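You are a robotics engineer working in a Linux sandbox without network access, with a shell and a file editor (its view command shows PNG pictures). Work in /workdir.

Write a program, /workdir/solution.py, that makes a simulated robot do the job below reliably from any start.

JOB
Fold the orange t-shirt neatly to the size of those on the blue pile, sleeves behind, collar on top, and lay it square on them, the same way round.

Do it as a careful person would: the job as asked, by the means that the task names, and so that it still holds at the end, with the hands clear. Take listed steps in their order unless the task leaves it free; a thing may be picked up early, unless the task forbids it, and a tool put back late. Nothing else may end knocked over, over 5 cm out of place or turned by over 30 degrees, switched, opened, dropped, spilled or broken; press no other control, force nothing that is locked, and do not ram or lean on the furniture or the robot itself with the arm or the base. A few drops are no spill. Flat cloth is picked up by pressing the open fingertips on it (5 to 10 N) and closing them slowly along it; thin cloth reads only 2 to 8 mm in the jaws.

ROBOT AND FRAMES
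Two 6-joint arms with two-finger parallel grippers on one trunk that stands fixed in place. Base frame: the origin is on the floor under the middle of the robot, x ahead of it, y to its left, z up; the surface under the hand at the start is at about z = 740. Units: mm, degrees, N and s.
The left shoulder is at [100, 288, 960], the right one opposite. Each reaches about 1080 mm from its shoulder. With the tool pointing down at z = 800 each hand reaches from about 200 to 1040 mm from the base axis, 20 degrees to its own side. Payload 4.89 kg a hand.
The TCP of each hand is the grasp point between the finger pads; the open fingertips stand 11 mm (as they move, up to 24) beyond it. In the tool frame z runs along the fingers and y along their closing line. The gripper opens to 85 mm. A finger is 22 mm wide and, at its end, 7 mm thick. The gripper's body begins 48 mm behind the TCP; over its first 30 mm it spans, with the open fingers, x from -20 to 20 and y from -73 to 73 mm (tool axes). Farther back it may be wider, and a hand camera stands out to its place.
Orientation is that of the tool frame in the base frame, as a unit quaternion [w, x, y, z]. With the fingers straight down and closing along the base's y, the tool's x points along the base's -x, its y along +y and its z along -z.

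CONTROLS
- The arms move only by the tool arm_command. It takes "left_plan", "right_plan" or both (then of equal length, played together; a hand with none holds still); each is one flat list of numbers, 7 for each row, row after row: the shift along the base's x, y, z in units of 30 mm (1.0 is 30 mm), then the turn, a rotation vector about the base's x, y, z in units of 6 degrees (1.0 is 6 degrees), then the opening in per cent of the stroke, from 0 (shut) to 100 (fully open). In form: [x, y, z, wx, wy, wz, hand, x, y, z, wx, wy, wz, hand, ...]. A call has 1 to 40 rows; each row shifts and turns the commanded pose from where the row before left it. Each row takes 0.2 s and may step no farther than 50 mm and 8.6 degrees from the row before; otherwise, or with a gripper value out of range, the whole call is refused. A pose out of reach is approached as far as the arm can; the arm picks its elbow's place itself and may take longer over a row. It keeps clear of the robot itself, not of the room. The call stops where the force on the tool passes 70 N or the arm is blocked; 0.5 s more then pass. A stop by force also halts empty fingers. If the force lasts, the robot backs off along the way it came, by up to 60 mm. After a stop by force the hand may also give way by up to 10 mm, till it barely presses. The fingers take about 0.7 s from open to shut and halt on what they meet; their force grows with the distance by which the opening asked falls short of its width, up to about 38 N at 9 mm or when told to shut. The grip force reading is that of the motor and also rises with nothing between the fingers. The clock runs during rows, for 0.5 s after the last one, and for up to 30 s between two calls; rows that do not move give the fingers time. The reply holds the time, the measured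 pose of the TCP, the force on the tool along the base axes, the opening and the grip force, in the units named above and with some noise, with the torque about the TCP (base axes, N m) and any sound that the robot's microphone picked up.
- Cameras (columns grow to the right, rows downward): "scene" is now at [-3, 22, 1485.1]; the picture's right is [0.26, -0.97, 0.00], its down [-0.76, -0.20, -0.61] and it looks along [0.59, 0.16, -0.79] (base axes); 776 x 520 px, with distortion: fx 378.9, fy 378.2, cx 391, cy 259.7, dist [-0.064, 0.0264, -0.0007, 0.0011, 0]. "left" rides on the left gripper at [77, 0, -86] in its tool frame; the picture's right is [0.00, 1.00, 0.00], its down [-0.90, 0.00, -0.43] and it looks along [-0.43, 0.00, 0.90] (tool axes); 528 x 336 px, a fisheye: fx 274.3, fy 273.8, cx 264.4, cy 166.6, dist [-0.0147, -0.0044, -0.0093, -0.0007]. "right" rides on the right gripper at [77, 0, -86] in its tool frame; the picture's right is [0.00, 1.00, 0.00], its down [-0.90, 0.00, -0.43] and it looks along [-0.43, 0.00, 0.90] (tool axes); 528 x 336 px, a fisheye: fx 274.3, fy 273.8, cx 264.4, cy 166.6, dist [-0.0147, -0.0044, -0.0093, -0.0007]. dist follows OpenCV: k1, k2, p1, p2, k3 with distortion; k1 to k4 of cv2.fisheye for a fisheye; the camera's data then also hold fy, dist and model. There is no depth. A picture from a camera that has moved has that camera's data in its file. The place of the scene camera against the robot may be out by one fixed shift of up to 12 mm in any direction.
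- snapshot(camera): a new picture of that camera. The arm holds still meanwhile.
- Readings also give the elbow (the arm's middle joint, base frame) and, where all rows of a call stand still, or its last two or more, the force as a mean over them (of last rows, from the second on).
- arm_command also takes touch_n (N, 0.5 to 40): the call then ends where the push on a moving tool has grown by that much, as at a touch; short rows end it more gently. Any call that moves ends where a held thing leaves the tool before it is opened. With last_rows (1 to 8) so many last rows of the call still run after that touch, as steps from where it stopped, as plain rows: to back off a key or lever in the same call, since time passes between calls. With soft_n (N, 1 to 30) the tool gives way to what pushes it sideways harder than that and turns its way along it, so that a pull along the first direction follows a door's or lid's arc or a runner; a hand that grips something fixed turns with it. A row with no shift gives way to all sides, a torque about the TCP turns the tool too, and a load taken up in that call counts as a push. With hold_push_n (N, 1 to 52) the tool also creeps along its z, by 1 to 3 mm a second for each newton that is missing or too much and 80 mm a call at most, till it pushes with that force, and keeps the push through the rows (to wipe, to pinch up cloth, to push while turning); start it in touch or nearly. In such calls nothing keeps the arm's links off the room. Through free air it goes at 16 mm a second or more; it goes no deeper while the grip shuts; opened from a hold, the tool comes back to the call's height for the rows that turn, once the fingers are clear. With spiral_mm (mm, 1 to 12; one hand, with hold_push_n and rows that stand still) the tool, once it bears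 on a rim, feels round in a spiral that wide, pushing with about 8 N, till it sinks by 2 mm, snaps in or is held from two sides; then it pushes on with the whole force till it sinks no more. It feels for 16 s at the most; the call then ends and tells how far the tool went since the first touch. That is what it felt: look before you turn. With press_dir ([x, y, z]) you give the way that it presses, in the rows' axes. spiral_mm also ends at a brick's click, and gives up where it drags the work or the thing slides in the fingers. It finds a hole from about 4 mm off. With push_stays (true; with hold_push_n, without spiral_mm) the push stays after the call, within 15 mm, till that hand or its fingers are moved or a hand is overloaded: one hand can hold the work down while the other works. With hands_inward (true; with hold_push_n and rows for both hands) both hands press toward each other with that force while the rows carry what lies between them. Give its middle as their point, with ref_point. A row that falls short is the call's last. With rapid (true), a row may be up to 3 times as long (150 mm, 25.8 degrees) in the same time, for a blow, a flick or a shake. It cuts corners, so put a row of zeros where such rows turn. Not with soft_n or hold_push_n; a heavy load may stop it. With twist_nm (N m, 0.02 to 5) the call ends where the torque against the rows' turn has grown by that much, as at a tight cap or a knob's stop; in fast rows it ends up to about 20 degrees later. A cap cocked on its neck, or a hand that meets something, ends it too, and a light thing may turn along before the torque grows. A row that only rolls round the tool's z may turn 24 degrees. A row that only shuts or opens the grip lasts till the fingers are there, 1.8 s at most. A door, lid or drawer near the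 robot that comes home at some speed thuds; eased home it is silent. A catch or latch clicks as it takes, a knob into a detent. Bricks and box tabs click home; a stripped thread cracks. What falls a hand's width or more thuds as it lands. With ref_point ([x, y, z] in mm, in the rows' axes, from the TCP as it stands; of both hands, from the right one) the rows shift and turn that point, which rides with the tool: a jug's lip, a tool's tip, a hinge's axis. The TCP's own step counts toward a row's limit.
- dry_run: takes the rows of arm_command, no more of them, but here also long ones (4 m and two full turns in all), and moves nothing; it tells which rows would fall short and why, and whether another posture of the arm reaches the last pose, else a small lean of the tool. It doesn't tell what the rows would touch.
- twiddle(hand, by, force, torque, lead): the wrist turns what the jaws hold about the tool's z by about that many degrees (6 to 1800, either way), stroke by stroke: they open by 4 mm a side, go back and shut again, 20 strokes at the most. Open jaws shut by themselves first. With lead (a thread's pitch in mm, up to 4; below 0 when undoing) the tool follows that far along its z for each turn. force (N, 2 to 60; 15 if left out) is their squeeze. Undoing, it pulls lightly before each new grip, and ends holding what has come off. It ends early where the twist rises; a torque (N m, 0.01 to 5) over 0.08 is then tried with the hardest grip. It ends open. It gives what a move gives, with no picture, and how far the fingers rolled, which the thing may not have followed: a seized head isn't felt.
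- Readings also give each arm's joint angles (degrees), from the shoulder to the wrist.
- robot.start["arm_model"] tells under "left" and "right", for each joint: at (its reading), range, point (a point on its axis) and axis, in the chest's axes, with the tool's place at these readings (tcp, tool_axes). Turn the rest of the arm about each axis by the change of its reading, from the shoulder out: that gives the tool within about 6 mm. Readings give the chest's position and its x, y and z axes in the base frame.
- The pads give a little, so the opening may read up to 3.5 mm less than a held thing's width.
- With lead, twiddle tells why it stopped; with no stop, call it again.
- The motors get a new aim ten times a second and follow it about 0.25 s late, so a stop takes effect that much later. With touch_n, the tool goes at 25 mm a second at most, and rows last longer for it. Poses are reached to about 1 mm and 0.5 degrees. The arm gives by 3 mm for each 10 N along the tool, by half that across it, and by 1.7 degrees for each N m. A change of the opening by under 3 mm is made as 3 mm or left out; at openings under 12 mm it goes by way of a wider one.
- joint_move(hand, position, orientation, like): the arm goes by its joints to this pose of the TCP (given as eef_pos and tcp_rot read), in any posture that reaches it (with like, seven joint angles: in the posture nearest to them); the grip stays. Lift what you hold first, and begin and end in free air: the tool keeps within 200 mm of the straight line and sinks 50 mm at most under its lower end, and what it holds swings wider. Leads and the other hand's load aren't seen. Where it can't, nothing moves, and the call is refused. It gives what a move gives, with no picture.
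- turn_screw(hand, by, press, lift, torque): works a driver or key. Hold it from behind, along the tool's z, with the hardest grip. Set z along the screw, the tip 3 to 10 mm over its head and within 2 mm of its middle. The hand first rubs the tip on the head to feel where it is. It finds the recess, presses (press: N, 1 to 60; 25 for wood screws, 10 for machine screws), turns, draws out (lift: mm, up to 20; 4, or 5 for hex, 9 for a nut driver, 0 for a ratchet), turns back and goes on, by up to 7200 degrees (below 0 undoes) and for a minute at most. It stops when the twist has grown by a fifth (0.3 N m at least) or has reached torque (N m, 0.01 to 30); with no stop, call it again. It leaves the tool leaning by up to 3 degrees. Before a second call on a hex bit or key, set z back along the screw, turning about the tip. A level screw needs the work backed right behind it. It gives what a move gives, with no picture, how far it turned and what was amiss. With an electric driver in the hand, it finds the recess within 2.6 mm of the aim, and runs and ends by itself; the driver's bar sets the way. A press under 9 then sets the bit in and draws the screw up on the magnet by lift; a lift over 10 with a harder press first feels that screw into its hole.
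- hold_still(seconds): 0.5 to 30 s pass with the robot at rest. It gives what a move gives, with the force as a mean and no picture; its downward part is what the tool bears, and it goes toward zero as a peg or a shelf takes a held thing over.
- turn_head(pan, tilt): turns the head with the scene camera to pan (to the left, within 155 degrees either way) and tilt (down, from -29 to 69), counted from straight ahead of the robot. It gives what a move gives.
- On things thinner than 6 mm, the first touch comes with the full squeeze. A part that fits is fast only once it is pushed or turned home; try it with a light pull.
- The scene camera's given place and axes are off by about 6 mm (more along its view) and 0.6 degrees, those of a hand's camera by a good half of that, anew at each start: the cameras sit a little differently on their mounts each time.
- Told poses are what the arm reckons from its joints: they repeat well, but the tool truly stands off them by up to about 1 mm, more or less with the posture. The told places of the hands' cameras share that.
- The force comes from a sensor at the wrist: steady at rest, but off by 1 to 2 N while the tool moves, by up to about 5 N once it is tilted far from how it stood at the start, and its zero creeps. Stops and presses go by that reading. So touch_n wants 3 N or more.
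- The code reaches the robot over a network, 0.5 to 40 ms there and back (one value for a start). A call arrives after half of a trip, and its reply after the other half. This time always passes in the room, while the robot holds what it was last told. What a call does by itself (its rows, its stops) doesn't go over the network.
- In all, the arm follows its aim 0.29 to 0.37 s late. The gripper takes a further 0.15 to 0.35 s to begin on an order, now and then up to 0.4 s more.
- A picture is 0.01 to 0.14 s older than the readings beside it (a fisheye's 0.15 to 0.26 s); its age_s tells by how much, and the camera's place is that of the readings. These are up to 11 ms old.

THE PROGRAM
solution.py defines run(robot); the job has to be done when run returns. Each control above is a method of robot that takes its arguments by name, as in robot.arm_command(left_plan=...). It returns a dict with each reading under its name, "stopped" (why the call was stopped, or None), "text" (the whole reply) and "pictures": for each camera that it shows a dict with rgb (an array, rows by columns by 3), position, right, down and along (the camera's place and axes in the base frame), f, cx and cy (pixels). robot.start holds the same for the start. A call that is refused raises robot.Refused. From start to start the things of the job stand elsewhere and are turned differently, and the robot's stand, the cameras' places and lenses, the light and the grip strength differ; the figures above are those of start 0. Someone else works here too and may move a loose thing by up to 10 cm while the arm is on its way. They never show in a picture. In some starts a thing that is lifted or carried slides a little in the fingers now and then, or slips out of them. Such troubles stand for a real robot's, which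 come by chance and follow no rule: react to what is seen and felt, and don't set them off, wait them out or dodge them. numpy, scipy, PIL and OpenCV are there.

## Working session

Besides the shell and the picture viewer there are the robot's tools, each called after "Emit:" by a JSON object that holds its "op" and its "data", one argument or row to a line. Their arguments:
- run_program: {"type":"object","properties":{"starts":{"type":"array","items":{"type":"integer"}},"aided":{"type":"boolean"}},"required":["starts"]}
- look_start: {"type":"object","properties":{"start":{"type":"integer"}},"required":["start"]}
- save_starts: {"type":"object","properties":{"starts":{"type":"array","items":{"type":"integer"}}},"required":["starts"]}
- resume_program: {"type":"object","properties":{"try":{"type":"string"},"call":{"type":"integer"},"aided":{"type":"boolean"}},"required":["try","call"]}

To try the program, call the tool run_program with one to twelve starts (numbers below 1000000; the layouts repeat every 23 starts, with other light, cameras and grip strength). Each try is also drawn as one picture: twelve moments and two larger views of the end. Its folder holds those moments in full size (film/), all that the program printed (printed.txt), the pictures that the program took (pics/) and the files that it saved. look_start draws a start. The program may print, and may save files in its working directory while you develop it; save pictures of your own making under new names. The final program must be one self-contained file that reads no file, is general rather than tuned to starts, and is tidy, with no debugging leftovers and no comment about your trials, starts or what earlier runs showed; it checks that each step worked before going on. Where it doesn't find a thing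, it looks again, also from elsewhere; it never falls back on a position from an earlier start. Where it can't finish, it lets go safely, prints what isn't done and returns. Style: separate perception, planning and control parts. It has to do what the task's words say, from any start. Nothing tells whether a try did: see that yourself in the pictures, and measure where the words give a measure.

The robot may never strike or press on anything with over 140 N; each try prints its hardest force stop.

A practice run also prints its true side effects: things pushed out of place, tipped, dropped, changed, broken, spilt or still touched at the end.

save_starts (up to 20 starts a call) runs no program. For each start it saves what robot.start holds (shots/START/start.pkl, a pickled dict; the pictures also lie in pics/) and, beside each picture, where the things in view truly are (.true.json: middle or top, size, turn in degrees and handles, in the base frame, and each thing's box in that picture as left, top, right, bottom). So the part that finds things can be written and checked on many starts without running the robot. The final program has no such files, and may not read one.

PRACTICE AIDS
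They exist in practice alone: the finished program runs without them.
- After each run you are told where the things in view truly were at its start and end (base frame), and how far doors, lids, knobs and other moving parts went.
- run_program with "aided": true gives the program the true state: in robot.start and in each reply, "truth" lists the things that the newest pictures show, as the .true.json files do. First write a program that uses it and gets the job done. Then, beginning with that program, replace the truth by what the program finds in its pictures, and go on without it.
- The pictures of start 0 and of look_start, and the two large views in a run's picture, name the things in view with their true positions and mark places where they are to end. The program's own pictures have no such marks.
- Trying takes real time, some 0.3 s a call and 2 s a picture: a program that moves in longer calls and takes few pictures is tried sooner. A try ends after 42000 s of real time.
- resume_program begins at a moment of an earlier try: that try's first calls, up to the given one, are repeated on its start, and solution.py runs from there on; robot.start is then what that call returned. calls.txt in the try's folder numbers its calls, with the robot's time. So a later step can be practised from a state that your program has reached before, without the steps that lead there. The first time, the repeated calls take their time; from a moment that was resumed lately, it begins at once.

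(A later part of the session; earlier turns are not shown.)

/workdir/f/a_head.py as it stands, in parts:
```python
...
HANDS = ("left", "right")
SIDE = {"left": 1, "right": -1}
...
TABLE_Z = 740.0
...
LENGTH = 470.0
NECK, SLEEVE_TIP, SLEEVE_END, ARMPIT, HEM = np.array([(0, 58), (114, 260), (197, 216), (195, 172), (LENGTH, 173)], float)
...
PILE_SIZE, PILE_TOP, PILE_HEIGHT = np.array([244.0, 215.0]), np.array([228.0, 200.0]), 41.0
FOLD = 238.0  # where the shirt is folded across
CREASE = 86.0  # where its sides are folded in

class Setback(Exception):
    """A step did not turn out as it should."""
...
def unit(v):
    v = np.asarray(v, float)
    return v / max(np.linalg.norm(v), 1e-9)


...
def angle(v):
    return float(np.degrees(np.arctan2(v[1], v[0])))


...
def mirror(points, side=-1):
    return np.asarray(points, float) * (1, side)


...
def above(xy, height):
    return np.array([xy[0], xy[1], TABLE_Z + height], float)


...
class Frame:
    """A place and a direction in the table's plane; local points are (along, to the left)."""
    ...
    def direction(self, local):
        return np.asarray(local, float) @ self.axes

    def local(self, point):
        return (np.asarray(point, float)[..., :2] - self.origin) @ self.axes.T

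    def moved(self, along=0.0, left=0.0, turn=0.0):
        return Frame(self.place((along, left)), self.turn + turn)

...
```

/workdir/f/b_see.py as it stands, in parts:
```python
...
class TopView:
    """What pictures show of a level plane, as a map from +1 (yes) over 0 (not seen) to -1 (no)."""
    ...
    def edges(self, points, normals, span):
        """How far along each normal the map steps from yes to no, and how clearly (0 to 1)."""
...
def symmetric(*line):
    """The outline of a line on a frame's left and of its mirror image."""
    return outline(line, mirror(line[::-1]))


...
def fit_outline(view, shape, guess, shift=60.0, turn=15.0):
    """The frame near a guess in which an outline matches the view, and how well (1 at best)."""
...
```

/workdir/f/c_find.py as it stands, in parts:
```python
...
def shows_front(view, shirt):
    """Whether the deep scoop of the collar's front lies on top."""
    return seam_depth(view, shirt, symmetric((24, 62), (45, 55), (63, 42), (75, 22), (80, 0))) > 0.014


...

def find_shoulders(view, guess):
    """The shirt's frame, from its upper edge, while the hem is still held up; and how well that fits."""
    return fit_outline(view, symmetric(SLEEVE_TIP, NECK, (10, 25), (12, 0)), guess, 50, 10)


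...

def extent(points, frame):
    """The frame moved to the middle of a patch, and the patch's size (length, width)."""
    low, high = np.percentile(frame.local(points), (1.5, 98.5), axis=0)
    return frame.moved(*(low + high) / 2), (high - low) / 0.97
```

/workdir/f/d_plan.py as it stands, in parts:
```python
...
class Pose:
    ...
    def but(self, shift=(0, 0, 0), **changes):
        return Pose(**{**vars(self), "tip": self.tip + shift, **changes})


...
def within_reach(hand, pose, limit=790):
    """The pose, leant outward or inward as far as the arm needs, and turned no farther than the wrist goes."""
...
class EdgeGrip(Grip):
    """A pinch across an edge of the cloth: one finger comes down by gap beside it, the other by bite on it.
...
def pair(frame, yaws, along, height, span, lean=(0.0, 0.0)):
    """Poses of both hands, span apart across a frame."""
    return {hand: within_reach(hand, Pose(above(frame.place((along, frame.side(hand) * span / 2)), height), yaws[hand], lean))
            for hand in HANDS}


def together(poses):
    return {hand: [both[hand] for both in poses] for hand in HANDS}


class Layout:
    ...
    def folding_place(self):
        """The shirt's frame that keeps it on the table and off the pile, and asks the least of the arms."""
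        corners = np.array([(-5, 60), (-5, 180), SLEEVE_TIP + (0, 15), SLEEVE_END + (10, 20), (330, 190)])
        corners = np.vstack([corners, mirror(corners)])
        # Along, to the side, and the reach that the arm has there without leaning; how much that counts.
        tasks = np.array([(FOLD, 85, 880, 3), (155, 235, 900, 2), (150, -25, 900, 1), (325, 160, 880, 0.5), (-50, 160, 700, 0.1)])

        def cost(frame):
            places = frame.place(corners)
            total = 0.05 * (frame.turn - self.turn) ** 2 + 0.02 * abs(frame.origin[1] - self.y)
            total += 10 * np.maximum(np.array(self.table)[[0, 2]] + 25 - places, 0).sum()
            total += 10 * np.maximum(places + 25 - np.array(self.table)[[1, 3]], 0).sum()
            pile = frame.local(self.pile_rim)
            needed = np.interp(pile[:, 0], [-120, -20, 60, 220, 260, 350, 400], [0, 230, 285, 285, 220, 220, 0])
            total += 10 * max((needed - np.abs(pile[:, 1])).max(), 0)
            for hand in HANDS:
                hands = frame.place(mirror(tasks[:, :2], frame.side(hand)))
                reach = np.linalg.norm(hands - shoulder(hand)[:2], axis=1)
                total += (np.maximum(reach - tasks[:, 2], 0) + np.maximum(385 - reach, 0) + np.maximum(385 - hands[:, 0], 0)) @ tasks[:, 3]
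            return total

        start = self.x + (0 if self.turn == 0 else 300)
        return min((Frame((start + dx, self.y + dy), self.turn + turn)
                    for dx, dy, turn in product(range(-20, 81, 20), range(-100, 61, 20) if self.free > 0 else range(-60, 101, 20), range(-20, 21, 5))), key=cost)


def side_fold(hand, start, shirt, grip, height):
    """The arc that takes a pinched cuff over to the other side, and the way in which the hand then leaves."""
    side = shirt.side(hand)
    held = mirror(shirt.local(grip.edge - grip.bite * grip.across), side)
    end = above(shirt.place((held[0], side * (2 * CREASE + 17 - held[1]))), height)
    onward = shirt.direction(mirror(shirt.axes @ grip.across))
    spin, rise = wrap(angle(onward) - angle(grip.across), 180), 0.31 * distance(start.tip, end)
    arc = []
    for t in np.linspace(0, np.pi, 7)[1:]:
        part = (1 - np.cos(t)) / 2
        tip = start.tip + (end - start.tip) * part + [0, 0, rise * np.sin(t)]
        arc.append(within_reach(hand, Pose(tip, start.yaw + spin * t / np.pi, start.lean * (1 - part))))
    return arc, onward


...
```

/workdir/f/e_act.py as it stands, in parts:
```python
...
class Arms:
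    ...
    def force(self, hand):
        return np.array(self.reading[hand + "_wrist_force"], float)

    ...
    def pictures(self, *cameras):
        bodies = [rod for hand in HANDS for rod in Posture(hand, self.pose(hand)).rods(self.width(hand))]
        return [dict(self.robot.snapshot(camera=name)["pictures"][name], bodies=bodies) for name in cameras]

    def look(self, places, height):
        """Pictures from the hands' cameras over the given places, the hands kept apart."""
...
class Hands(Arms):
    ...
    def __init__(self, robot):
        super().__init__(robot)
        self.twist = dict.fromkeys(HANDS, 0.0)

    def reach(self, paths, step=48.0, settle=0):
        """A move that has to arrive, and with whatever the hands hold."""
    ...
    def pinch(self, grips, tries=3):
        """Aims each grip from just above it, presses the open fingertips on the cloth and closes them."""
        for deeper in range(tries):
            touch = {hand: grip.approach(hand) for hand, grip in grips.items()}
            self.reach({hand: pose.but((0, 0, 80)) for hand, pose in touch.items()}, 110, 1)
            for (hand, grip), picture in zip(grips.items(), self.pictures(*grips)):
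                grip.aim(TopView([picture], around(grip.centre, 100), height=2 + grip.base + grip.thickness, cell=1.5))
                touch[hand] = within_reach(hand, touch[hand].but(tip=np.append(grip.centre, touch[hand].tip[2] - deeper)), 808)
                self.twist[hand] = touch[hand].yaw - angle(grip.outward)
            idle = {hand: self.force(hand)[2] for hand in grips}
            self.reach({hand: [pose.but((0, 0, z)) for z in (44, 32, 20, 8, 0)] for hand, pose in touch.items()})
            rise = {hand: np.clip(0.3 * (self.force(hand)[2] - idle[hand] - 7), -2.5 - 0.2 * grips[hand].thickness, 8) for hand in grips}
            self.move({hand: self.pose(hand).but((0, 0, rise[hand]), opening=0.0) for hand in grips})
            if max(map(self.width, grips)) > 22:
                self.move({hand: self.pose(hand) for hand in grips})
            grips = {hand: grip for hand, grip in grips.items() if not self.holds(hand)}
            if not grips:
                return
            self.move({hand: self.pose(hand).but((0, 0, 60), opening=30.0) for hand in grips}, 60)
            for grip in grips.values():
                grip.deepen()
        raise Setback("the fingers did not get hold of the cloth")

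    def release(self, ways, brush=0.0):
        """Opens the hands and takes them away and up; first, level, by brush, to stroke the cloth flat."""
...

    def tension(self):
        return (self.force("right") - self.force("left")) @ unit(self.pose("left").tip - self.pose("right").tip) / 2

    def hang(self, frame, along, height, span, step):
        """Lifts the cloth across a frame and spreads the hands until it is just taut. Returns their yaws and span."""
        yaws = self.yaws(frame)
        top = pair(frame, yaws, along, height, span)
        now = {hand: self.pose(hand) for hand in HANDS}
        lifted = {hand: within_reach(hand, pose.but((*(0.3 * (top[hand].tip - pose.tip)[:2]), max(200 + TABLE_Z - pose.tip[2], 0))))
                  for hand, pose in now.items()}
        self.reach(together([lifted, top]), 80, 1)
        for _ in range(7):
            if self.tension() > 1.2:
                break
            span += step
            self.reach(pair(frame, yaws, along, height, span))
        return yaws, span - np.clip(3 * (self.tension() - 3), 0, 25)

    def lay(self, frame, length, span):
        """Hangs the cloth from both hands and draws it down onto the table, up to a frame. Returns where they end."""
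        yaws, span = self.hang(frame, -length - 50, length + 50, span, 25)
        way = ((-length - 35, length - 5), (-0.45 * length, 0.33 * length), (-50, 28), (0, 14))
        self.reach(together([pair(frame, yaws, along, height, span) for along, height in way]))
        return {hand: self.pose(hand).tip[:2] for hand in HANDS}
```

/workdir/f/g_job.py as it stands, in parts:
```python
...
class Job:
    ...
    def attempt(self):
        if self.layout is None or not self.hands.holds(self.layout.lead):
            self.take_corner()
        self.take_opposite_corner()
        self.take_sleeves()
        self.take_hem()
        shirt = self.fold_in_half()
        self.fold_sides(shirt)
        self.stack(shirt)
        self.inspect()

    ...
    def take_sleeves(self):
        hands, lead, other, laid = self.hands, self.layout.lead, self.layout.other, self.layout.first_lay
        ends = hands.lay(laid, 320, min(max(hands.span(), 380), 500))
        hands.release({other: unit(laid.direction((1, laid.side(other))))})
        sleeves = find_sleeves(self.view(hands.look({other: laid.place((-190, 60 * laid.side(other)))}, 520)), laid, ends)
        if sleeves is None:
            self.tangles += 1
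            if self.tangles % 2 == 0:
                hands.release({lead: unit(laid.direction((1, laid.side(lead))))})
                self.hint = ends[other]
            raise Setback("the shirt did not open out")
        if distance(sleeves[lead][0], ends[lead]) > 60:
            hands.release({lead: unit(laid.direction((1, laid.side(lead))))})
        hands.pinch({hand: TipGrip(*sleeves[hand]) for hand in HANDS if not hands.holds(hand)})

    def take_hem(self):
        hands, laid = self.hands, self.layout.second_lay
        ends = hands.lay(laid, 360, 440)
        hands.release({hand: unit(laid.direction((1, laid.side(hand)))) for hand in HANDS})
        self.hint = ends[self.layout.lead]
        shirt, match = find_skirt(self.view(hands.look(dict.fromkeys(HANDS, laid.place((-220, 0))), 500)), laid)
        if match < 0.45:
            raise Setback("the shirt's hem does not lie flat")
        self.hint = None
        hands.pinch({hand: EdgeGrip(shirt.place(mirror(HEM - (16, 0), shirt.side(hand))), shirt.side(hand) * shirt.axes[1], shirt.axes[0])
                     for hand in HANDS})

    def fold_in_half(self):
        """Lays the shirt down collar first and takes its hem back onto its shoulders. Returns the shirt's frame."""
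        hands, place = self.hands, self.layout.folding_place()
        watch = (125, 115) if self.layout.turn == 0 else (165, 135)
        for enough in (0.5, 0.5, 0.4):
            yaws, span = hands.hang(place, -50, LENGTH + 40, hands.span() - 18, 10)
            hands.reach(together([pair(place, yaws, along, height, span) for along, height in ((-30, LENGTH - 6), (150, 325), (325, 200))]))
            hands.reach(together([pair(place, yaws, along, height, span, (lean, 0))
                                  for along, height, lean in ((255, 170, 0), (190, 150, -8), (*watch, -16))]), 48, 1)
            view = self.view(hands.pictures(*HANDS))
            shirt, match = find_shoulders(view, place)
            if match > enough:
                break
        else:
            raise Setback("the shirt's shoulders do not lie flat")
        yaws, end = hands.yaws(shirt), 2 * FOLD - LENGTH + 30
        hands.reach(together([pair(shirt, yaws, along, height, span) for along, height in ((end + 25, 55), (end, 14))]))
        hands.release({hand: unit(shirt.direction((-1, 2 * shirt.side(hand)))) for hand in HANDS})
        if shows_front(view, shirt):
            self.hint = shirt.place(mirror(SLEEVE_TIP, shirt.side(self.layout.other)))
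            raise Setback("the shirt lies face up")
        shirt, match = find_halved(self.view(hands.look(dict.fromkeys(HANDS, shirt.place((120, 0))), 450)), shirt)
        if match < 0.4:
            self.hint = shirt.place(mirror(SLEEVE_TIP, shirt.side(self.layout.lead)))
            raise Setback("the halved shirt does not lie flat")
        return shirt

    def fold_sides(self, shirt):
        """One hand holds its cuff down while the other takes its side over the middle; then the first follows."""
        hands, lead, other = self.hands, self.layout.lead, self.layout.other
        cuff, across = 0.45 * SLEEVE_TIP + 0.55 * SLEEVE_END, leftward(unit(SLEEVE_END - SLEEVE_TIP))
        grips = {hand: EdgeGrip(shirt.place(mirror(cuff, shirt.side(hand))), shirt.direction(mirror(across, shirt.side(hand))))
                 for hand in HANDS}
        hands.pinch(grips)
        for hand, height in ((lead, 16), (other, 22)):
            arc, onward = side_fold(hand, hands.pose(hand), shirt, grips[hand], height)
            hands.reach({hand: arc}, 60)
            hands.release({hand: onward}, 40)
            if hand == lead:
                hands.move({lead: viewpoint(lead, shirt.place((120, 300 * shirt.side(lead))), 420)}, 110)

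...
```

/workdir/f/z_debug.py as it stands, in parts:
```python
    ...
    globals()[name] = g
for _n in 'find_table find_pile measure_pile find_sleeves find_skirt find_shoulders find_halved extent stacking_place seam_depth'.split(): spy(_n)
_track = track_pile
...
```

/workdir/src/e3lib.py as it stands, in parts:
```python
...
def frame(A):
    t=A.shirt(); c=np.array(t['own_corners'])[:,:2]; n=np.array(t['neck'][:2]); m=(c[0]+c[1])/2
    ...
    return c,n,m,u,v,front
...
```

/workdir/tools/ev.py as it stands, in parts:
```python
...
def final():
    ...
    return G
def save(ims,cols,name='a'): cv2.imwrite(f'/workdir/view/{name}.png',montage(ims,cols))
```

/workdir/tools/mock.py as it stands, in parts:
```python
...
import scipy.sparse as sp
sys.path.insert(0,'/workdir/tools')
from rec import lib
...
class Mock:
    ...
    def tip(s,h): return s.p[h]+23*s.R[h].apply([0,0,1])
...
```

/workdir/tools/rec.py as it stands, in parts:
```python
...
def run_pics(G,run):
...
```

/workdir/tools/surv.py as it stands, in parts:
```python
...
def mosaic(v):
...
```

```bash
cd /workdir && cp -r f old/f_1125 && python3 - <<'E'
import re
def sub(f,a,b):
    s=open('f/'+f).read(); assert s.count(a)==1,(f,a,s.count(a)); open('f/'+f,'w').write(s.replace(a,b))
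sub('a_head.py','FOLD = 238.0','FOLD = 240.0'); sub('a_head.py','CREASE = 86.0','CREASE = 83.0')
s=open('f/c_find.py').read()
i,j=s.index('def find_shoulders'),s.index('def extent')
s=s[:i]+'''def find_collar(view, guess):
    """The shirt's frame, from its collar and shoulders, while the hem is still held up; and how well that fits."""
    return fit_outline(view, symmetric(0.6 * NECK + 0.4 * SLEEVE_TIP, NECK, (10, 25), (12, 0)), guess, 42, 5)


def find_halved(view, guess):
    """The shirt's frame, from the corners of the body folded in half; and how well that fits."""
    fold = symmetric((FOLD + 3, 0), (FOLD + 3, HEM[1]), (FOLD - 32, HEM[1]))
    hem = symmetric((52, HEM[1]), (26, HEM[1]))
    return fit_outline(view, (np.vstack([fold[0], hem[0]]), np.vstack([fold[1], hem[1]])), guess, 21, 7.5)


def find_cuff(view, shirt, side):
    """A point on the outer edge of a sleeve, open or bunched, and that edge's normal; None if no sleeve stands out."""
    along = np.arange(100, 201, 5.0)
    line = np.column_stack([along, np.full_like(along, 230 * side)])
    offsets, clear = view.edges(shirt.place(line), np.tile(side * shirt.axes[1], (len(along), 1)), 46)
    along, out = along[clear > 0.6], 230 + offsets[clear > 0.6]
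    if len(along) < 7:
        return None
    middle = np.clip(160, along[3], along[-4])
    near = np.argsort(np.abs(along - middle))[:7]
    slope, there = np.polyfit(along[near] - middle, out[near], 1)
    return shirt.place((middle, side * there)), shirt.direction(unit((-np.clip(slope, -0.6, 0.4), side)))


'''+s[j:]
open('f/c_find.py','w').write(s)

sub('d_plan.py','''        tasks = np.array([(FOLD, 85, 880, 3), (155, 235, 900, 2), (150, -25, 900, 1), (325, 160, 880, 0.5), (-50, 160, 700, 0.1)])
''','''        tasks = np.array([(FOLD, 85, 880, 3), (155, 235, 900, 2), (150, -25, 900, 1), (325, 160, 880, 0.5), (-60, 160, 700, 0.3)])
''')
sub('d_plan.py','[-120, -20, 60, 220, 260, 350, 400], [0, 230, 285, 285, 220, 220, 0]','[-220, -120, -20, 220, 260, 350, 400], [0, 200, 280, 285, 220, 220, 0]')
sub('d_plan.py','''        return min((Frame((start + dx, self.y + dy), self.turn + turn)
                    for dx, dy, turn in product(range(-20, 81, 20), range(-100, 61, 20) if self.free > 0 else range(-60, 101, 20), range(-20, 21, 5))), key=cost)
''','''        choices = product(range(-20, 81, 20), range(-100, 61, 20), range(-20, 21, 5))
        return min((Frame((start + dx, self.y + self.free * dy), self.turn + turn) for dx, dy, turn in choices), key=cost)
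''')
s=open('f/d_plan.py').read()
i,j=s.index('def side_fold'),s.index('    onward = shirt.direction')
s=s[:i]+'''def side_fold(hand, start, shirt, grip, height):
    """The arc that takes a pinched cuff over to the other side, and the way in which the hand then leaves."""
    side = shirt.side(hand)
    held = mirror(shirt.local(start.tip[:2] - grip.opening / 2 * grip.across), side)
    end = above(shirt.place((held[0], side * (2 * CREASE + 17 - held[1]))), height)
'''+s[j:]
open('f/d_plan.py','w').write(s)

s=open('f/e_act.py').read()
i=s.index('    def tension(self):')
s=s[:i]+'''    def tension(self):
        """How hard the cloth draws the hands together, counted from when they last hung idle."""
        left, right = (self.force(hand) - self.idle[hand] for hand in HANDS)
        return (right - left) @ unit(self.pose("left").tip - self.pose("right").tip) / 2

    def tauten(self, ways):
        """Raises the hands a little and moves them apart in steps until the cloth is taut. Returns how far."""
        before = self.span()
        self.reach({hand: self.pose(hand).but((0, 0, 10)) for hand in HANDS})
        for _ in range(6):
            if self.tension() > 1.0:
                break
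            self.reach({hand: within_reach(hand, self.pose(hand).but((*ways[hand], 0)), 808) for hand in HANDS})
        return self.span() - before

    def hang(self, frame, along, height, span):
        """Lifts the cloth to hang across a frame. Returns the hands' yaws."""
        yaws = self.yaws(frame)
        top = pair(frame, yaws, along, height, span)
        now = {hand: self.pose(hand) for hand in HANDS}
        lifted = {hand: within_reach(hand, pose.but((*(0.3 * (top[hand].tip - pose.tip)[:2]), max(200 + TABLE_Z - pose.tip[2], 0))))
                  for hand, pose in now.items()}
        self.reach(together([lifted, top]), 80, 1)
        return yaws

    def lay(self, frame, length, span):
        """Spreads the hanging cloth until it is just taut and draws it down onto the table. Returns where the hands end."""
        yaws = self.hang(frame, -length - 50, length + 50, span)
        self.idle = {hand: self.force(hand) for hand in HANDS}
        for _ in range(7):
            span += 25
            self.reach(pair(frame, yaws, -length - 50, length + 50, span))
            if self.tension() > 0.7:
                break
        span -= np.clip(10 * (self.tension() - 1.5), 0, 25)
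        way = ((-length - 35, length - 5), (-0.45 * length, 0.33 * length), (-50, 28), (0, 14))
        self.reach(together([pair(frame, yaws, along, height, span) for along, height in way]))
        return {hand: self.pose(hand).tip[:2] for hand in HANDS}


'''
open('f/e_act.py','w').write(s)
sub('e_act.py','''        self.twist = dict.fromkeys(HANDS, 0.0)
''','''        self.twist = dict.fromkeys(HANDS, 0.0)
        self.idle = {hand: self.force(hand) for hand in HANDS}
''')
sub('e_act.py','''            idle = {hand: self.force(hand)[2] for hand in grips}
''','''                self.idle[hand] = self.force(hand)
''')
sub('e_act.py','''            rise = {hand: np.clip(0.3 * (self.force(hand)[2] - idle[hand] - 7), -2.5 - 0.2 * grips[hand].thickness, 8) for hand in grips}
''','''            rise = {hand: np.clip(0.3 * ((self.force(hand) - self.idle[hand])[2] - 7), -2.5 - 0.2 * grip.thickness, 8)
                    for hand, grip in grips.items()}
''')
s=open('f/g_job.py').read()
i,j=s.index('    def fold_in_half'),s.index('        for hand, height in ((lead, 16)')
s=s[:i]+'''    def fold_in_half(self):
        """Draws the shirt onto the table collar first and takes its hem back onto its shoulders. Returns the shirt's frame."""
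        hands, place = self.hands, self.layout.folding_place()
        span = max(hands.span(), 320)
        yaws = hands.hang(place, -170, LENGTH + 40, span)
        way = ((-150, LENGTH - 6), (30, 325), (205, 200), (325, 200), (255, 170))
        watch = {hand: within_reach(hand, pose.but(yaw=pose.yaw + 35 * SIDE[hand], lean=(-18, -8 * SIDE[hand])))
                 for hand, pose in pair(place, yaws, 200, 155, span).items()}
        hands.reach(together([pair(place, yaws, along, height, span) for along, height in way] + [watch]), 48, 1)
        view = self.view(hands.pictures(*HANDS))
        collar, match = find_collar(view, place.moved(15))
        shirt = Frame(collar.origin, angle(place.place((325, 0)) - collar.origin)) if match > 0.5 else place.moved(15)
        yaws, end = hands.yaws(shirt), 2 * FOLD - LENGTH + 30
        hands.reach(together([pair(shirt, yaws, along, height, span) for along, height in ((end + 90, 120), (end + 25, 55), (end, 14))]))
        hands.release({hand: unit(shirt.direction((-1, 2 * shirt.side(hand)))) for hand in HANDS})
        if match > 0.5 and shows_front(view, collar):
            self.hint = shirt.place(mirror(SLEEVE_TIP, shirt.side(self.layout.other)))
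            raise Setback("the shirt lies face up")
        self.hint = shirt.place(mirror(SLEEVE_TIP, shirt.side(self.layout.lead)))
        if match <= 0.5:
            raise Setback("the shirt's collar does not lie flat")
        return shirt

    def take_cuffs(self, shirt):
        """Pinches both sleeves and pulls them straight, and takes them anew if they were bunched. Returns the frame and the grips."""
        hands = self.hands
        for last in (False, True):
            view = self.view(hands.look(dict.fromkeys(HANDS, shirt.place((130, 0))), 450))
            shirt, match = find_halved(view, shirt)
            cuffs = {hand: find_cuff(view, shirt, shirt.side(hand)) for hand in HANDS}
            if match < 0.5 or None in cuffs.values():
                raise Setback("the halved shirt does not lie flat")
            grips = {hand: EdgeGrip(*cuff) for hand, cuff in cuffs.items()}
            hands.pinch(grips)
            outward = {hand: shirt.side(hand) * shirt.axes[1] for hand in HANDS}
            short = {hand: max(238 - (grip.edge - shirt.origin) @ outward[hand], 4) for hand, grip in grips.items()}
            if hands.tauten({hand: outward[hand] * 16 * short[hand] / sum(short.values()) for hand in HANDS}) < 40 or last:
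                self.hint = None
                return shirt, grips
            hands.release(outward)

    def fold_sides(self, shirt, grips):
        """One hand holds its cuff while the other takes its side over the middle; then the first follows."""
        hands, lead, other = self.hands, self.layout.lead, self.layout.other
'''+s[j:]
open('f/g_job.py','w').write(s)
sub('g_job.py','''        shirt = self.fold_in_half()
        self.fold_sides(shirt)
''','''        shirt, grips = self.take_cuffs(self.fold_in_half())
        self.fold_sides(shirt, grips)
''')
sub('g_job.py','min(max(hands.span(), 380), 500)','np.clip(hands.span() - 10, 380, 490)')
sub('g_job.py','hands.lay(laid, 360, 440)','hands.lay(laid, 360, 425)')
sub('z_debug.py','find_shoulders find_halved','find_collar find_cuff find_halved')
E
cat tools/mock.py; cat > /tmp/h1.py <<'E'
import sys; sys.path.insert(0,'/workdir/tools')
from ev import *
G=final(); globals().update({k:v for k,v in G.items() if k[0]!='_'})
ims=[]
for run,keys,guess,half in (('016_start13',('060_left','061_right'),Frame((463,66),0),0),('016_start13',('066_left','067_right'),Frame((477,94),-10),1),
    ('016_start8',('057_left','058_right'),Frame((710,-84),180),0),('016_start8',('076_left','077_right'),Frame((725,-124),170.5),1),
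    ('016_start8',('148_left','149_right'),Frame((710,-84),180),0),('016_start8',('153_left','154_right'),Frame((726,-75),184.6),1)):
    P=run_pics(G,run); pics=[P[k] for k in keys]; c=guess.place((130,0))
    v=TopView(pics,(c[0]-240,c[0]+240,c[1]-330,c[1]+330),None,orange,2,1.25)
    f,m=(find_halved if half else find_collar)(v,guess)
    sh=symmetric((FOLD,0),(FOLD,173),ARMPIT,SLEEVE_END,SLEEVE_TIP,NECK,(12,0))[0]
    im=mosaic(v); px=lambda q:tuple(((np.array(q[:2])-v.corner)/v.cell).round().astype(int)[::-1].tolist())
    for q in f.place(sh): cv2.circle(im,px(q),1,(0,255,0),-1)
    if half:
        for s in (1,-1):
            c=find_cuff(v,f,s)
            if c: cv2.line(im,px(c[0]),px(c[0]-24*c[1]),(255,0,0),2); print(f.local(c[0]))
    im=im[::-1,::-1].copy(); cv2.putText(im,'%s %s %.2f %.1f'%(run,keys[0],m,f.turn),(4,12),0,.45,(255,0,0)); ims.append(im)
save(ims,2)
E
python3 /tmp/h1.py
```

```text
"""A cheap stand-in for the robot: mass-spring cloth, drawn pictures, reach and clearance checks."""
import sys,os,pickle,json,runpy,numpy as np,cv2,time
from scipy.spatial.transform import Rotation as Rot
from scipy.spatial import Delaunay
import scipy.sparse as sp
sys.path.insert(0,'/workdir/tools')
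from rec import lib
from montage import montage
K=lib('p0_head','p1_see','p2_kin'); project=K['project']; Posture=K['Posture']
TABLES=json.load(open('/workdir/tools/tables.json'))
HALF=[(12,0),(10,28),(0,58),(114,260),(197,216),(195,171),(470,170),(470,0)]
POLY=np.array(HALF+[(a,-b) for a,b in HALF[-2:0:-1]],np.float32)
def mesh(h=30):
    pts=[]
    for a,b in zip(POLY,np.roll(POLY,-1,0)):
        n=max(1,round(np.linalg.norm(b-a)/h)); pts+=[a+(b-a)*i/n for i in range(n)]
    for i,x in enumerate(np.arange(20,470,h*.87)):
        for y in np.arange(-9,10)*h+(i%2)*h/2:
            if cv2.pointPolygonTest(POLY,(float(x),float(y)),True)>h*.55: pts.append((x,y))
    pts=np.array(pts,float); T=Delaunay(pts).simplices
    T=np.array([t for t in T if cv2.pointPolygonTest(POLY,tuple(map(float,pts[t].mean(0))),True)>1])
    E=np.unique(np.sort(np.vstack([T[:,[0,1]],T[:,[1,2]],T[:,[0,2]]]),1),axis=0)
    return pts,T,E
REST,TRI,EDG=mesh(); L0=np.linalg.norm(REST[EDG[:,0]]-REST[EDG[:,1]],axis=1); N=len(REST)
D=sp.csr_matrix((np.r_[np.ones(len(EDG)),-np.ones(len(EDG))],(np.r_[np.arange(len(EDG)),np.arange(len(EDG))],EDG.T.ravel())),shape=(len(EDG),N)); DT=D.T.tocsr()
def node(p): return int(np.argmin(np.linalg.norm(REST-p,axis=1)))
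class Mock:
    class Refused(Exception): pass
    def __init__(s,n,slips=(),errors=1.):
        s.rng=np.random.default_rng(n); s.lay=n%23; s.slips=list(slips); s.issues=[]; s.film=[]; s.calls=0; s.awake=0; s.pics=0
        st=pickle.load(open(f'/workdir/shots/{s.lay}/start.pkl','rb')); T=json.load(open(f'/workdir/shots/{s.lay}/pics/000_scene.true.json'))['things']
        s.table=TABLES[str(s.lay)]; s.pile=max((t for t in T if 'folded' in t['name']),key=lambda t:t['centre'][2]); s.pf=s.pf0=K['Frame'](s.pile['centre'],s.pile['yaw']-90)
        sh=[t for t in T if 'orange' in t['name']][0]; c=np.array(sh['centre'][:2]); f=K['Frame'](c,K['angle'](np.array(sh['own_corners'][3][:2])-c)-90)
        q=(REST-(200,0))*.36; q[:,1]+=22*np.exp(-np.linalg.norm(REST-(114,260),axis=1)/60); q[:,0]*=.8
        s.x=np.column_stack([f.place(q),np.full(N,742.)+s.rng.uniform(0,3,N)]); s.v=np.zeros((N,3)); s.asleep=True
        s.cams={k:{a:b for a,b in c.items() if a!='rgb'} for k,c in st['pictures'].items()}
        s.err={k:(s.rng.normal(0,3*errors,3),Rot.from_rotvec(s.rng.normal(0,.3*errors,3),degrees=True)) for k in s.cams}
        s.p={h:np.array(st[h+'_eef_pos']) for h in K['HANDS']}; s.R={h:Rot.from_quat([*st[h+'_tcp_rot'][1:],st[h+'_tcp_rot'][0]]) for h in s.p}
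        s.g={h:85. for h in s.p}; s.held={h:None for h in s.p}; s.t=0.; s.rays={}; s.base={k:v for k,v in st.items() if k!='pictures'}
        s.head=st.get('head pan, tilt',[0,45]); s.start=s.reply(); s.start['pictures']={k:s.picture(k) for k in s.cams}
    def tip(s,h): return s.p[h]+23*s.R[h].apply([0,0,1])
    def floor(s,xy):
        t=s.table; z=np.where((xy[:,0]>t[0])&(xy[:,0]<t[1])&(xy[:,1]>t[2])&(xy[:,1]<t[3]),742.,0.)
        l=s.pf.local(xy); return np.where((abs(l[:,0])<116)&(abs(l[:,1])<102),783.,z)
    def sim(s,secs,paths):
        if s.asleep and not any(v is not None for v in s.held.values()): return
        s.asleep=False; s.awake+=secs; n=int(secs/.0025); dt=secs/n
        for i in range(n):
            if i%4==0: fl=s.floor(s.x); fl=np.where(s.x[:,2]<fl-45,0,fl)
            s.v[:,2]-=9810*dt; s.v*=1-3*dt; y=s.x+s.v*dt
            for it in range(2):
                d=s.D@y; l=np.sqrt((d*d).sum(1))+1e-9; e=(l-s.L0)/l; y-=.22*(s.DT@(d*np.where(e>0,e,e*s.soft)[:,None]))
                for h,hd in s.held.items():
                    if hd is not None: a,b=paths.get(h,(s.tip(h),)*2) if h in paths else (s.tips[h],)*2; y[hd]=a+(b-a)*(i+1)/n
            if s.sheet: y+=np.outer((s.sheet[1]-y@s.sheet[0])*.05,s.sheet[0])
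            pen=fl-y[:,2]; c=pen>0; mv=y[c,:2]-s.x[c,:2]; m=np.linalg.norm(mv,axis=1)+1e-9
            y[c,:2]-=mv*np.minimum(1,.7*np.minimum(pen[c],1)/m)[:,None]; y[c,2]+=np.minimum(pen[c],1.)
            s.v=(y-s.x)/dt; s.x=y
        s.soft=max(s.soft,.02) if s.x[:,2].max()>1000 else s.soft
        if not any(v is not None for v in s.held.values()) and np.percentile(np.abs(s.v),99)<12: s.asleep=True; s.v[:]=0
    easy=False; soft=0.; D,DT,L0=D,DT,L0; sheet=False
    def glue(s,on):
        s.D,s.DT,s.L0=D,DT,L0
        if on:
            q=s.x[:,:2]; T=Delaunay(q+s.rng.normal(0,.3,q.shape)).simplices; E=np.unique(np.sort(np.vstack([T[:,[0,1]],T[:,[1,2]],T[:,[0,2]]]),1),axis=0)
            l=np.linalg.norm(q[E[:,0]]-q[E[:,1]],axis=1); E=E[l<70]; s.x[:,2]=s.x[:,2].min()
            s.D=sp.csr_matrix((np.r_[np.ones(len(E)),-np.ones(len(E))],(np.r_[np.arange(len(E)),np.arange(len(E))],E.T.ravel())),shape=(len(E),N)); s.DT=s.D.T.tocsr()*.8; s.L0=l[l<70]
    def cheat(s):
        if any(v is None for v in s.held.values()):
            s.sheet=False
            if any(v is not None and s.tip(h)[2]>1150 for h,v in s.held.items()): s.soft=.02; s.glue(False)
            return
        a,b=[REST[s.held[h][0]] for h in s.p]; A,B=s.tip('left'),s.tip('right')
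        if min(a[0],b[0])>420 and abs(a[1]-b[1])>250 and A[2]>1200:
            e=K['unit'](A-B)*np.sign(a[1]-b[1]); q=REST-(a+b)/2; s.x=(A+B)/2+np.outer(q[:,1],e)+np.outer(q[:,0],[0,0,1])+s.rng.normal(0,.3,(N,3)); s.v[:]=0; s.soft=.3; s.sheet=(e,q[:,1]+(A+B)/2@e)
    def push(s):
        for h in s.p:
            if s.g[h]>60 and s.tip(h)[2]<750:
                l=s.pf.local(s.tip(h)); pen=np.array([131,116.5])-abs(l)
                if (pen>0).all():
                    k=pen.argmin(); d=-np.sign(l[k])*pen[k]*s.pf.axes[k]; s.pf=K['Frame'](s.pf.origin+d,s.pf.turn); s.x[s.x[:,2].max()<900 and s.x[:,2]>760,:2]+=d
    def note(s,m):
        if not any(i[0]==s.calls and i[1][:12]==m[:12] for i in s.issues): s.issues.append((s.calls,m)); print('   !!!',s.calls,m)
    def check(s):
        P={h:Posture(h,s.tip(h),s.R[h]) for h in s.p}; balls={}
        for h,p in P.items():
            if p.stretch>814 or p.stretch<190: s.note(f'reach {h} {p.stretch:.0f} at {s.tip(h).round()}')
            if abs(p.roll)>172: s.note(f'roll {h} {p.roll:.0f}')
            if p.bend<.25: s.note(f'singular {h}')
            rods=p.rods(s.g[h]); balls[h]=np.array([[*c,r] for a,b,r in rods for c in np.linspace(a,b,6)])
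            b=balls[h][:48]; low=(b[:,2]-b[:,3]-s.floor(b)).min()
            if low<5: s.note(f'table {h} {low:.0f} tip {s.tip(h).round()} ball {(b[:,2]-b[:,3]-s.floor(b)).argmin()} pile {s.pf.origin.round()}')
            if s.tip(h)[2]+s.g[h]/85*12<s.floor(s.tip(h)[None])[0]-6: s.note(f'press {h} {s.tip(h).round()}')
            if abs(balls[h][:,1]).max()>s.table[3 if h=='left' else 2]*K['SIDE'][h]+60: s.note(f'tree {h} {abs(balls[h][:,1]).max():.0f}')
        a,b=balls['left'],balls['right']; gap=(np.linalg.norm(a[:,None,:3]-b[None,:,:3],axis=2)-a[:,None,3]-b[None,:,3]).min()
        if gap<10: s.note(f'arms {gap:.0f}')
    def arm_command(s,left_plan=None,right_plan=None,rapid=False,**kw):
        s.calls+=1; pl={h:np.array(p,float).reshape(-1,7) for h,p in (('left',left_plan),('right',right_plan)) if p is not None}
        n=len(next(iter(pl.values()))); assert 1<=n<=40 and all(len(p)==n for p in pl.values()); k=3 if rapid else 1
        for p in pl.values(): assert np.isfinite(p).all() and (np.linalg.norm(p[:,:3],axis=1)*30<=50*k).all() and (np.linalg.norm(p[:,3:6],axis=1)*6<=8.6*k).all() and (p[:,6]>=0).all() and (p[:,6]<=100).all(),p
        for i in range(n):
            s.tips={h:s.tip(h) for h in s.p}; paths={}; secs=.2
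            for h,p in pl.items():
                r=p[i]; a=s.tip(h); s.p[h]=s.p[h]+r[:3]*30; s.R[h]=Rot.from_rotvec(r[3:6]*6,degrees=True)*s.R[h]; paths[h]=(a,s.tip(h)); g=r[6]*.85
                if abs(g-s.g[h])>3 and np.abs(r[:3]).max()<.2: secs=1.6 if g<3 else .7
                if g<3<=s.g[h]:
                    if s.soft>.25 and np.linalg.norm(s.x[:,:2]-s.x[:,:2].mean(0),axis=1).max()<195 and s.D is D: s.glue(True)
                    d=(s.x-s.tip(h)); l=d@s.R[h].as_matrix(); c=np.where((abs(l[:,0])<24)&(abs(l[:,1])<s.g[h]/2+8)&(abs(d[:,2])<22))[0]
                    s.held[h]=c[np.argsort(np.linalg.norm(d[c],axis=1))[:1 if np.ptp(REST[c],axis=0).max()<90 or s.soft==0 else 4]] if len(c) else None
                    if s.held[h] is None and s.easy: s.held[h]=np.array([np.linalg.norm(d,axis=1).argmin()])
                    if s.held[h] is None: s.note(f'miss {h}')
                if g>10: s.held[h]=None
                s.g[h]=g
            s.push(); s.check(); s.sim(min(secs,.4),paths); s.t+=secs
            if s.slips and s.t>s.slips[0]:
                hs=[h for h in s.p if s.held[h] is not None and s.tip(h)[2]>900]
                if hs: s.held[hs[s.rng.integers(len(hs))]]=None; s.slips.pop(0); print('   (slip)')
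        s.tips={h:s.tip(h) for h in s.p}; s.sim(.5,{}); s.t+=.5; s.cheat()
        if not s.asleep: s.film.append(s.top())
        return s.reply()
    def reply(s):
        r=dict(s.base); r.update(time_s=round(s.t,1),stopped=None,text='',pictures={})
        F={h:np.zeros(3) for h in s.p}
        if all(v is not None for v in s.held.values()):
            d=s.tip('left')-s.tip('right'); rest=np.linalg.norm(REST[s.held['left']][:,None]-REST[s.held['right']][None],axis=2).min()
            T=max(0,np.linalg.norm(d)-rest+10)*.35; F['left']-=T*K['unit'](d); F['right']+=T*K['unit'](d)
            if T>30 and not s.easy: s.note(f'tension {T:.0f}')
        for h in s.p:
            q=s.R[h].as_quat(); F[h][2]+=max(0,s.floor(s.tip(h)[None])[0]+2-s.tip(h)[2])*2.5
            r.update({h+'_eef_pos':s.p[h].round(1).tolist(),h+'_tcp_rot':[q[3],*q[:3]],h+'_wrist_force':F[h].round(1).tolist(),h+'_gripper_width':s.g[h] if s.held[h] is None else 2.2+2.2*len(s.held[h])})
        own=[s.x[node(p)].round().tolist() for p in ((470,-170),(470,170),(114,260),(114,-260))]
        r['truth']=[dict(name='orange t-shirt',centre=s.x.mean(0).tolist(),own_corners=own,neck=s.x[node((12,0))].round().tolist(),lies_open=0,top_z=s.x[:,2].max().round()),s.pile]
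        return r
    def hold_still(s,seconds): s.calls+=1; s.tips={h:s.tip(h) for h in s.p}; s.sim(min(seconds,1),{}); s.t+=seconds; return s.reply()
    def turn_head(s,pan,tilt):
        s.calls+=1; s.t+=1; R=Rot.from_euler('ZY',[pan,tilt],degrees=True); c=s.cams['scene']
        c.update(along=R.apply([1,0,0]),right=R.apply([0,-1,0]),down=R.apply([0,0,-1]),position=np.array([5.,5,1490])); return s.reply()
    def snapshot(s,camera): s.calls+=1; s.pics+=1; return dict(pictures={camera:s.picture(camera)},truth=s.reply()['truth'])
    def paint(s,im,proj):
        def poly(P,col):
            u=proj(P)
            if (u>-900).all(): cv2.fillPoly(im,[(u*8).astype(np.int32)],col,cv2.LINE_8,3)
        def line(P,col):
            u=proj(P)
            if (u>-900).all(): cv2.polylines(im,[(u*8).astype(np.int32)],False,col,2,cv2.LINE_AA,3)
        box=np.array([(-114,-100),(114,-100),(114,100),(-114,100)]); arc=np.array([(-114+70*np.sin(t),57*np.cos(t)) for t in np.linspace(0,np.pi,12)])
        for z in (742,755,768,781): poly(np.column_stack([s.pf.place(box),[z]*4]),(45,60,90) if z<781 else (70,95,140))
        line(np.column_stack([s.pf.place(arc),[781]*12]),(45,60,95))
        u=proj(s.x); ok=(u>-900).all(1); u=(u*8).astype(np.int32)
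        for t in TRI[ok[TRI].all(1)]: cv2.fillConvexPoly(im,u[t],(165,100,72),cv2.LINE_8,3)
        R=np.array([(70*np.sin(t),57*np.cos(t)) for t in np.linspace(0,np.pi,12)]); near=np.where(np.linalg.norm(REST-(30,0),axis=1)<85)[0]
        A=np.linalg.lstsq(np.column_stack([REST[near],np.ones(len(near))]),s.x[near],rcond=None)[0]
        if np.cross(A[0],A[1])[2]<-.5: line(np.column_stack([R,np.ones(12)])@A,(125,72,52))
    def picture(s,k):
        c=dict(s.cams[k])
        if k!='scene':
            R=s.R[k]; c.update(position=s.p[k]+R.apply([77,0,-86]),right=R.apply([0,1,0]),down=R.apply(K['unit']([-.9,0,-.43])),along=R.apply(K['unit']([-.43,0,.9])))
        c={a:(np.array(b,float) if isinstance(b,list) else b) for a,b in c.items()}; M=np.array([c['right'],c['down'],c['along']]); dp,dR=s.err[k]; M2=dR.as_matrix()@M
        t=dict(c,position=c['position']+dp@M,right=M2[0],down=M2[1],along=M2[2]); W,H=(776,520) if k=='scene' else (528,336)
        if k not in s.rays:
            uv=np.stack(np.meshgrid(np.arange(W),np.arange(H)),-1).reshape(-1,1,2).astype(float); Km=np.array([[c['f'],0,c['cx']],[0,c['fy'],c['cy']],[0,0,1]])
            xy=(cv2.undistortPoints if k=='scene' else cv2.fisheye.undistortPoints)(uv,Km,np.array(c['dist'])).reshape(H,W,2); s.rays[k]=np.dstack([xy,np.ones((H,W))])
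        d=s.rays[k]@M2; P=t['position']+d*((740-t['position'][2])/np.minimum(d[...,2],-1e-3))[...,None]; T=s.table
        on=(P[...,0]>T[0])&(P[...,0]<T[1])&(P[...,1]>T[2])&(P[...,1]<T[3])
        grain=cv2.remap(GRAIN,((P[...,1]+1000)/2).astype(np.float32),(P[...,0]/2).astype(np.float32),cv2.INTER_LINEAR)
        im=np.where(on[...,None],np.array([175,165,140])*(1+grain[...,None]),[125,90,68]).clip(0,255).astype(np.uint8); s.paint(im,lambda X:project(t,X)[0])
        c['rgb']=(cv2.GaussianBlur(im,(0,0),.7)+s.rng.normal(0,2,im.shape)).clip(0,255).astype(np.uint8); return c
    def top(s):
        im=np.full((220,320,3),60,np.uint8); f=lambda X:np.stack([(800-X[:,1])/5,(1250-X[:,0])/5],-1); T=s.table
        cv2.rectangle(im,*f(np.array([[T[0],T[2]],[T[1],T[3]]])).astype(int).tolist(),(175,165,140),-1); s.paint(im,f)
        for h in s.p: cv2.circle(im,f(s.tip(h)[None])[0].astype(int).tolist(),3,(255,0,0) if h=='left' else (0,200,0),-1 if s.held[h] is not None else 1)
        cv2.putText(im,f'#{s.calls} {s.t:.0f}s',(3,12),0,.4,(255,255,255)); return im[:,:,::-1]
GRAIN=cv2.GaussianBlur(np.random.default_rng(0).normal(0,.3,(800,1000)).astype(np.float32),(0,0),2)
def run(n,slips=(),film=True,program='/workdir/solution.py'):
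    os.chdir('/tmp'); G={}; exec(open(program).read(),G); m=Mock(n,slips)
    if os.environ.get('EASY'):
        m.easy=True
        def lenient(name):
            f=G[name]; G[name]=lambda v,g: (lambda r:(r[0] if r[1]>.45 else (g.moved(114,turn=180) if name=='find_skirt' else g),.9))(f(v,g))
        for k in ('find_skirt','find_shoulders','find_halved'): lenient(k)
        fs=G['find_sleeves']; G['find_sleeves']=lambda v,l,e: fs(v,l,e) or {h:((l.place((-310,130*l.side(h))),l.direction(G['unit']((-1,l.side(h))))) if h==G['JOB'].layout.other else (e[h],l.axes[1]*l.side(h))) for h in e}
        G['shows_front']=lambda *a:False; G['EdgeGrip'].aim=lambda *a:None; G['TipGrip'].aim=lambda *a:None
        G['extent']=lambda p,f:(f if f is G['JOB'].pile else f.moved(135),G['PILE_SIZE']); init=G['Job'].__init__
        def keep(j,r): init(j,r); G['JOB']=j
        G['Job'].__init__=keep
    try: G['run'](m)
    finally:
        l=m.pf.local(m.x); print(f'END {n} t{m.t:.0f} awake{m.awake:.0f} pics{m.pics} along',l[:,0].min().round(),l[:,0].max().round(),'across',l[:,1].min().round(),l[:,1].max().round(),'neck',l[node((12,0))].round(),'issues',len(m.issues),'pile moved',(m.pf.origin-m.pf0.origin).round())
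        if film: fr=m.film+[m.top()]; cv2.imwrite(f'/workdir/view/mock{n}.png',montage(fr if len(fr)<=30 else [fr[i] for i in np.linspace(0,len(fr)-1,30).astype(int)],6))
    return m
if __name__=='__main__': run(int(sys.argv[1]),[float(a) for a in sys.argv[2:]])
[160.   227.66]
[ 160.   -222.43]
[160.   197.43]
[ 160.   -221.71]
[155.   210.11]
[ 160.   -200.14]
```

View /workdir/view/a.png

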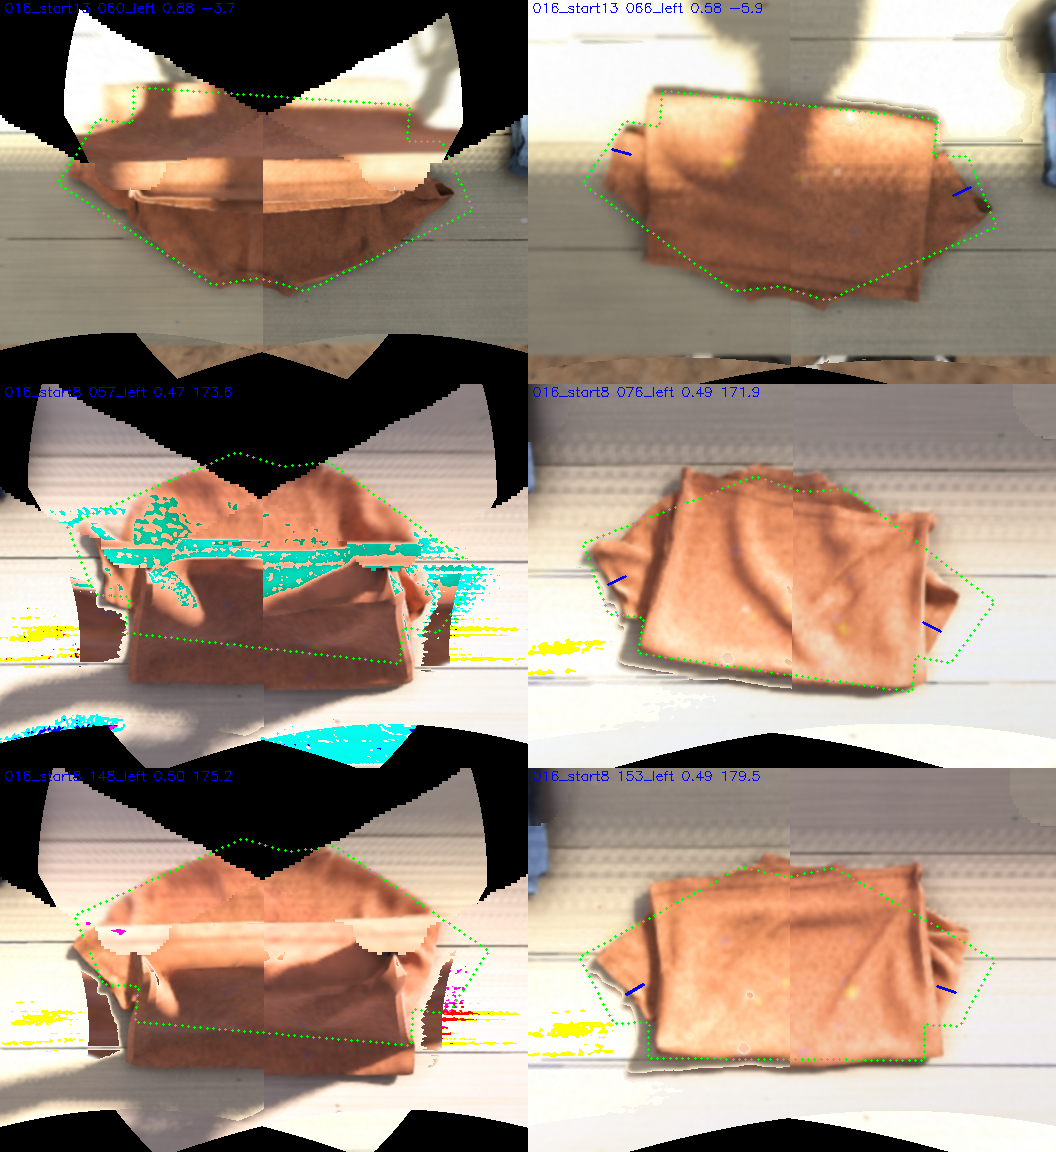

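```bash
cd /workdir && sed -i 's/FOLD = 240.0/FOLD = 238.0/' f/a_head.py && sed -i 's/if match < 0.5 or None in cuffs/if match < 0.35 or None in cuffs/' f/g_job.py && sed -e 's/im=mosaic(v); px/im=draw(v)[::-1,::-1].copy(); px/' /tmp/h1.py > /tmp/h1b.py && python3 /tmp/h1b.py
```

```text
[160. 227.]
[ 160.   -219.71]
[160.   197.71]
[ 160.   -218.71]
[150.   211.63]
[ 160.   -198.57]
```

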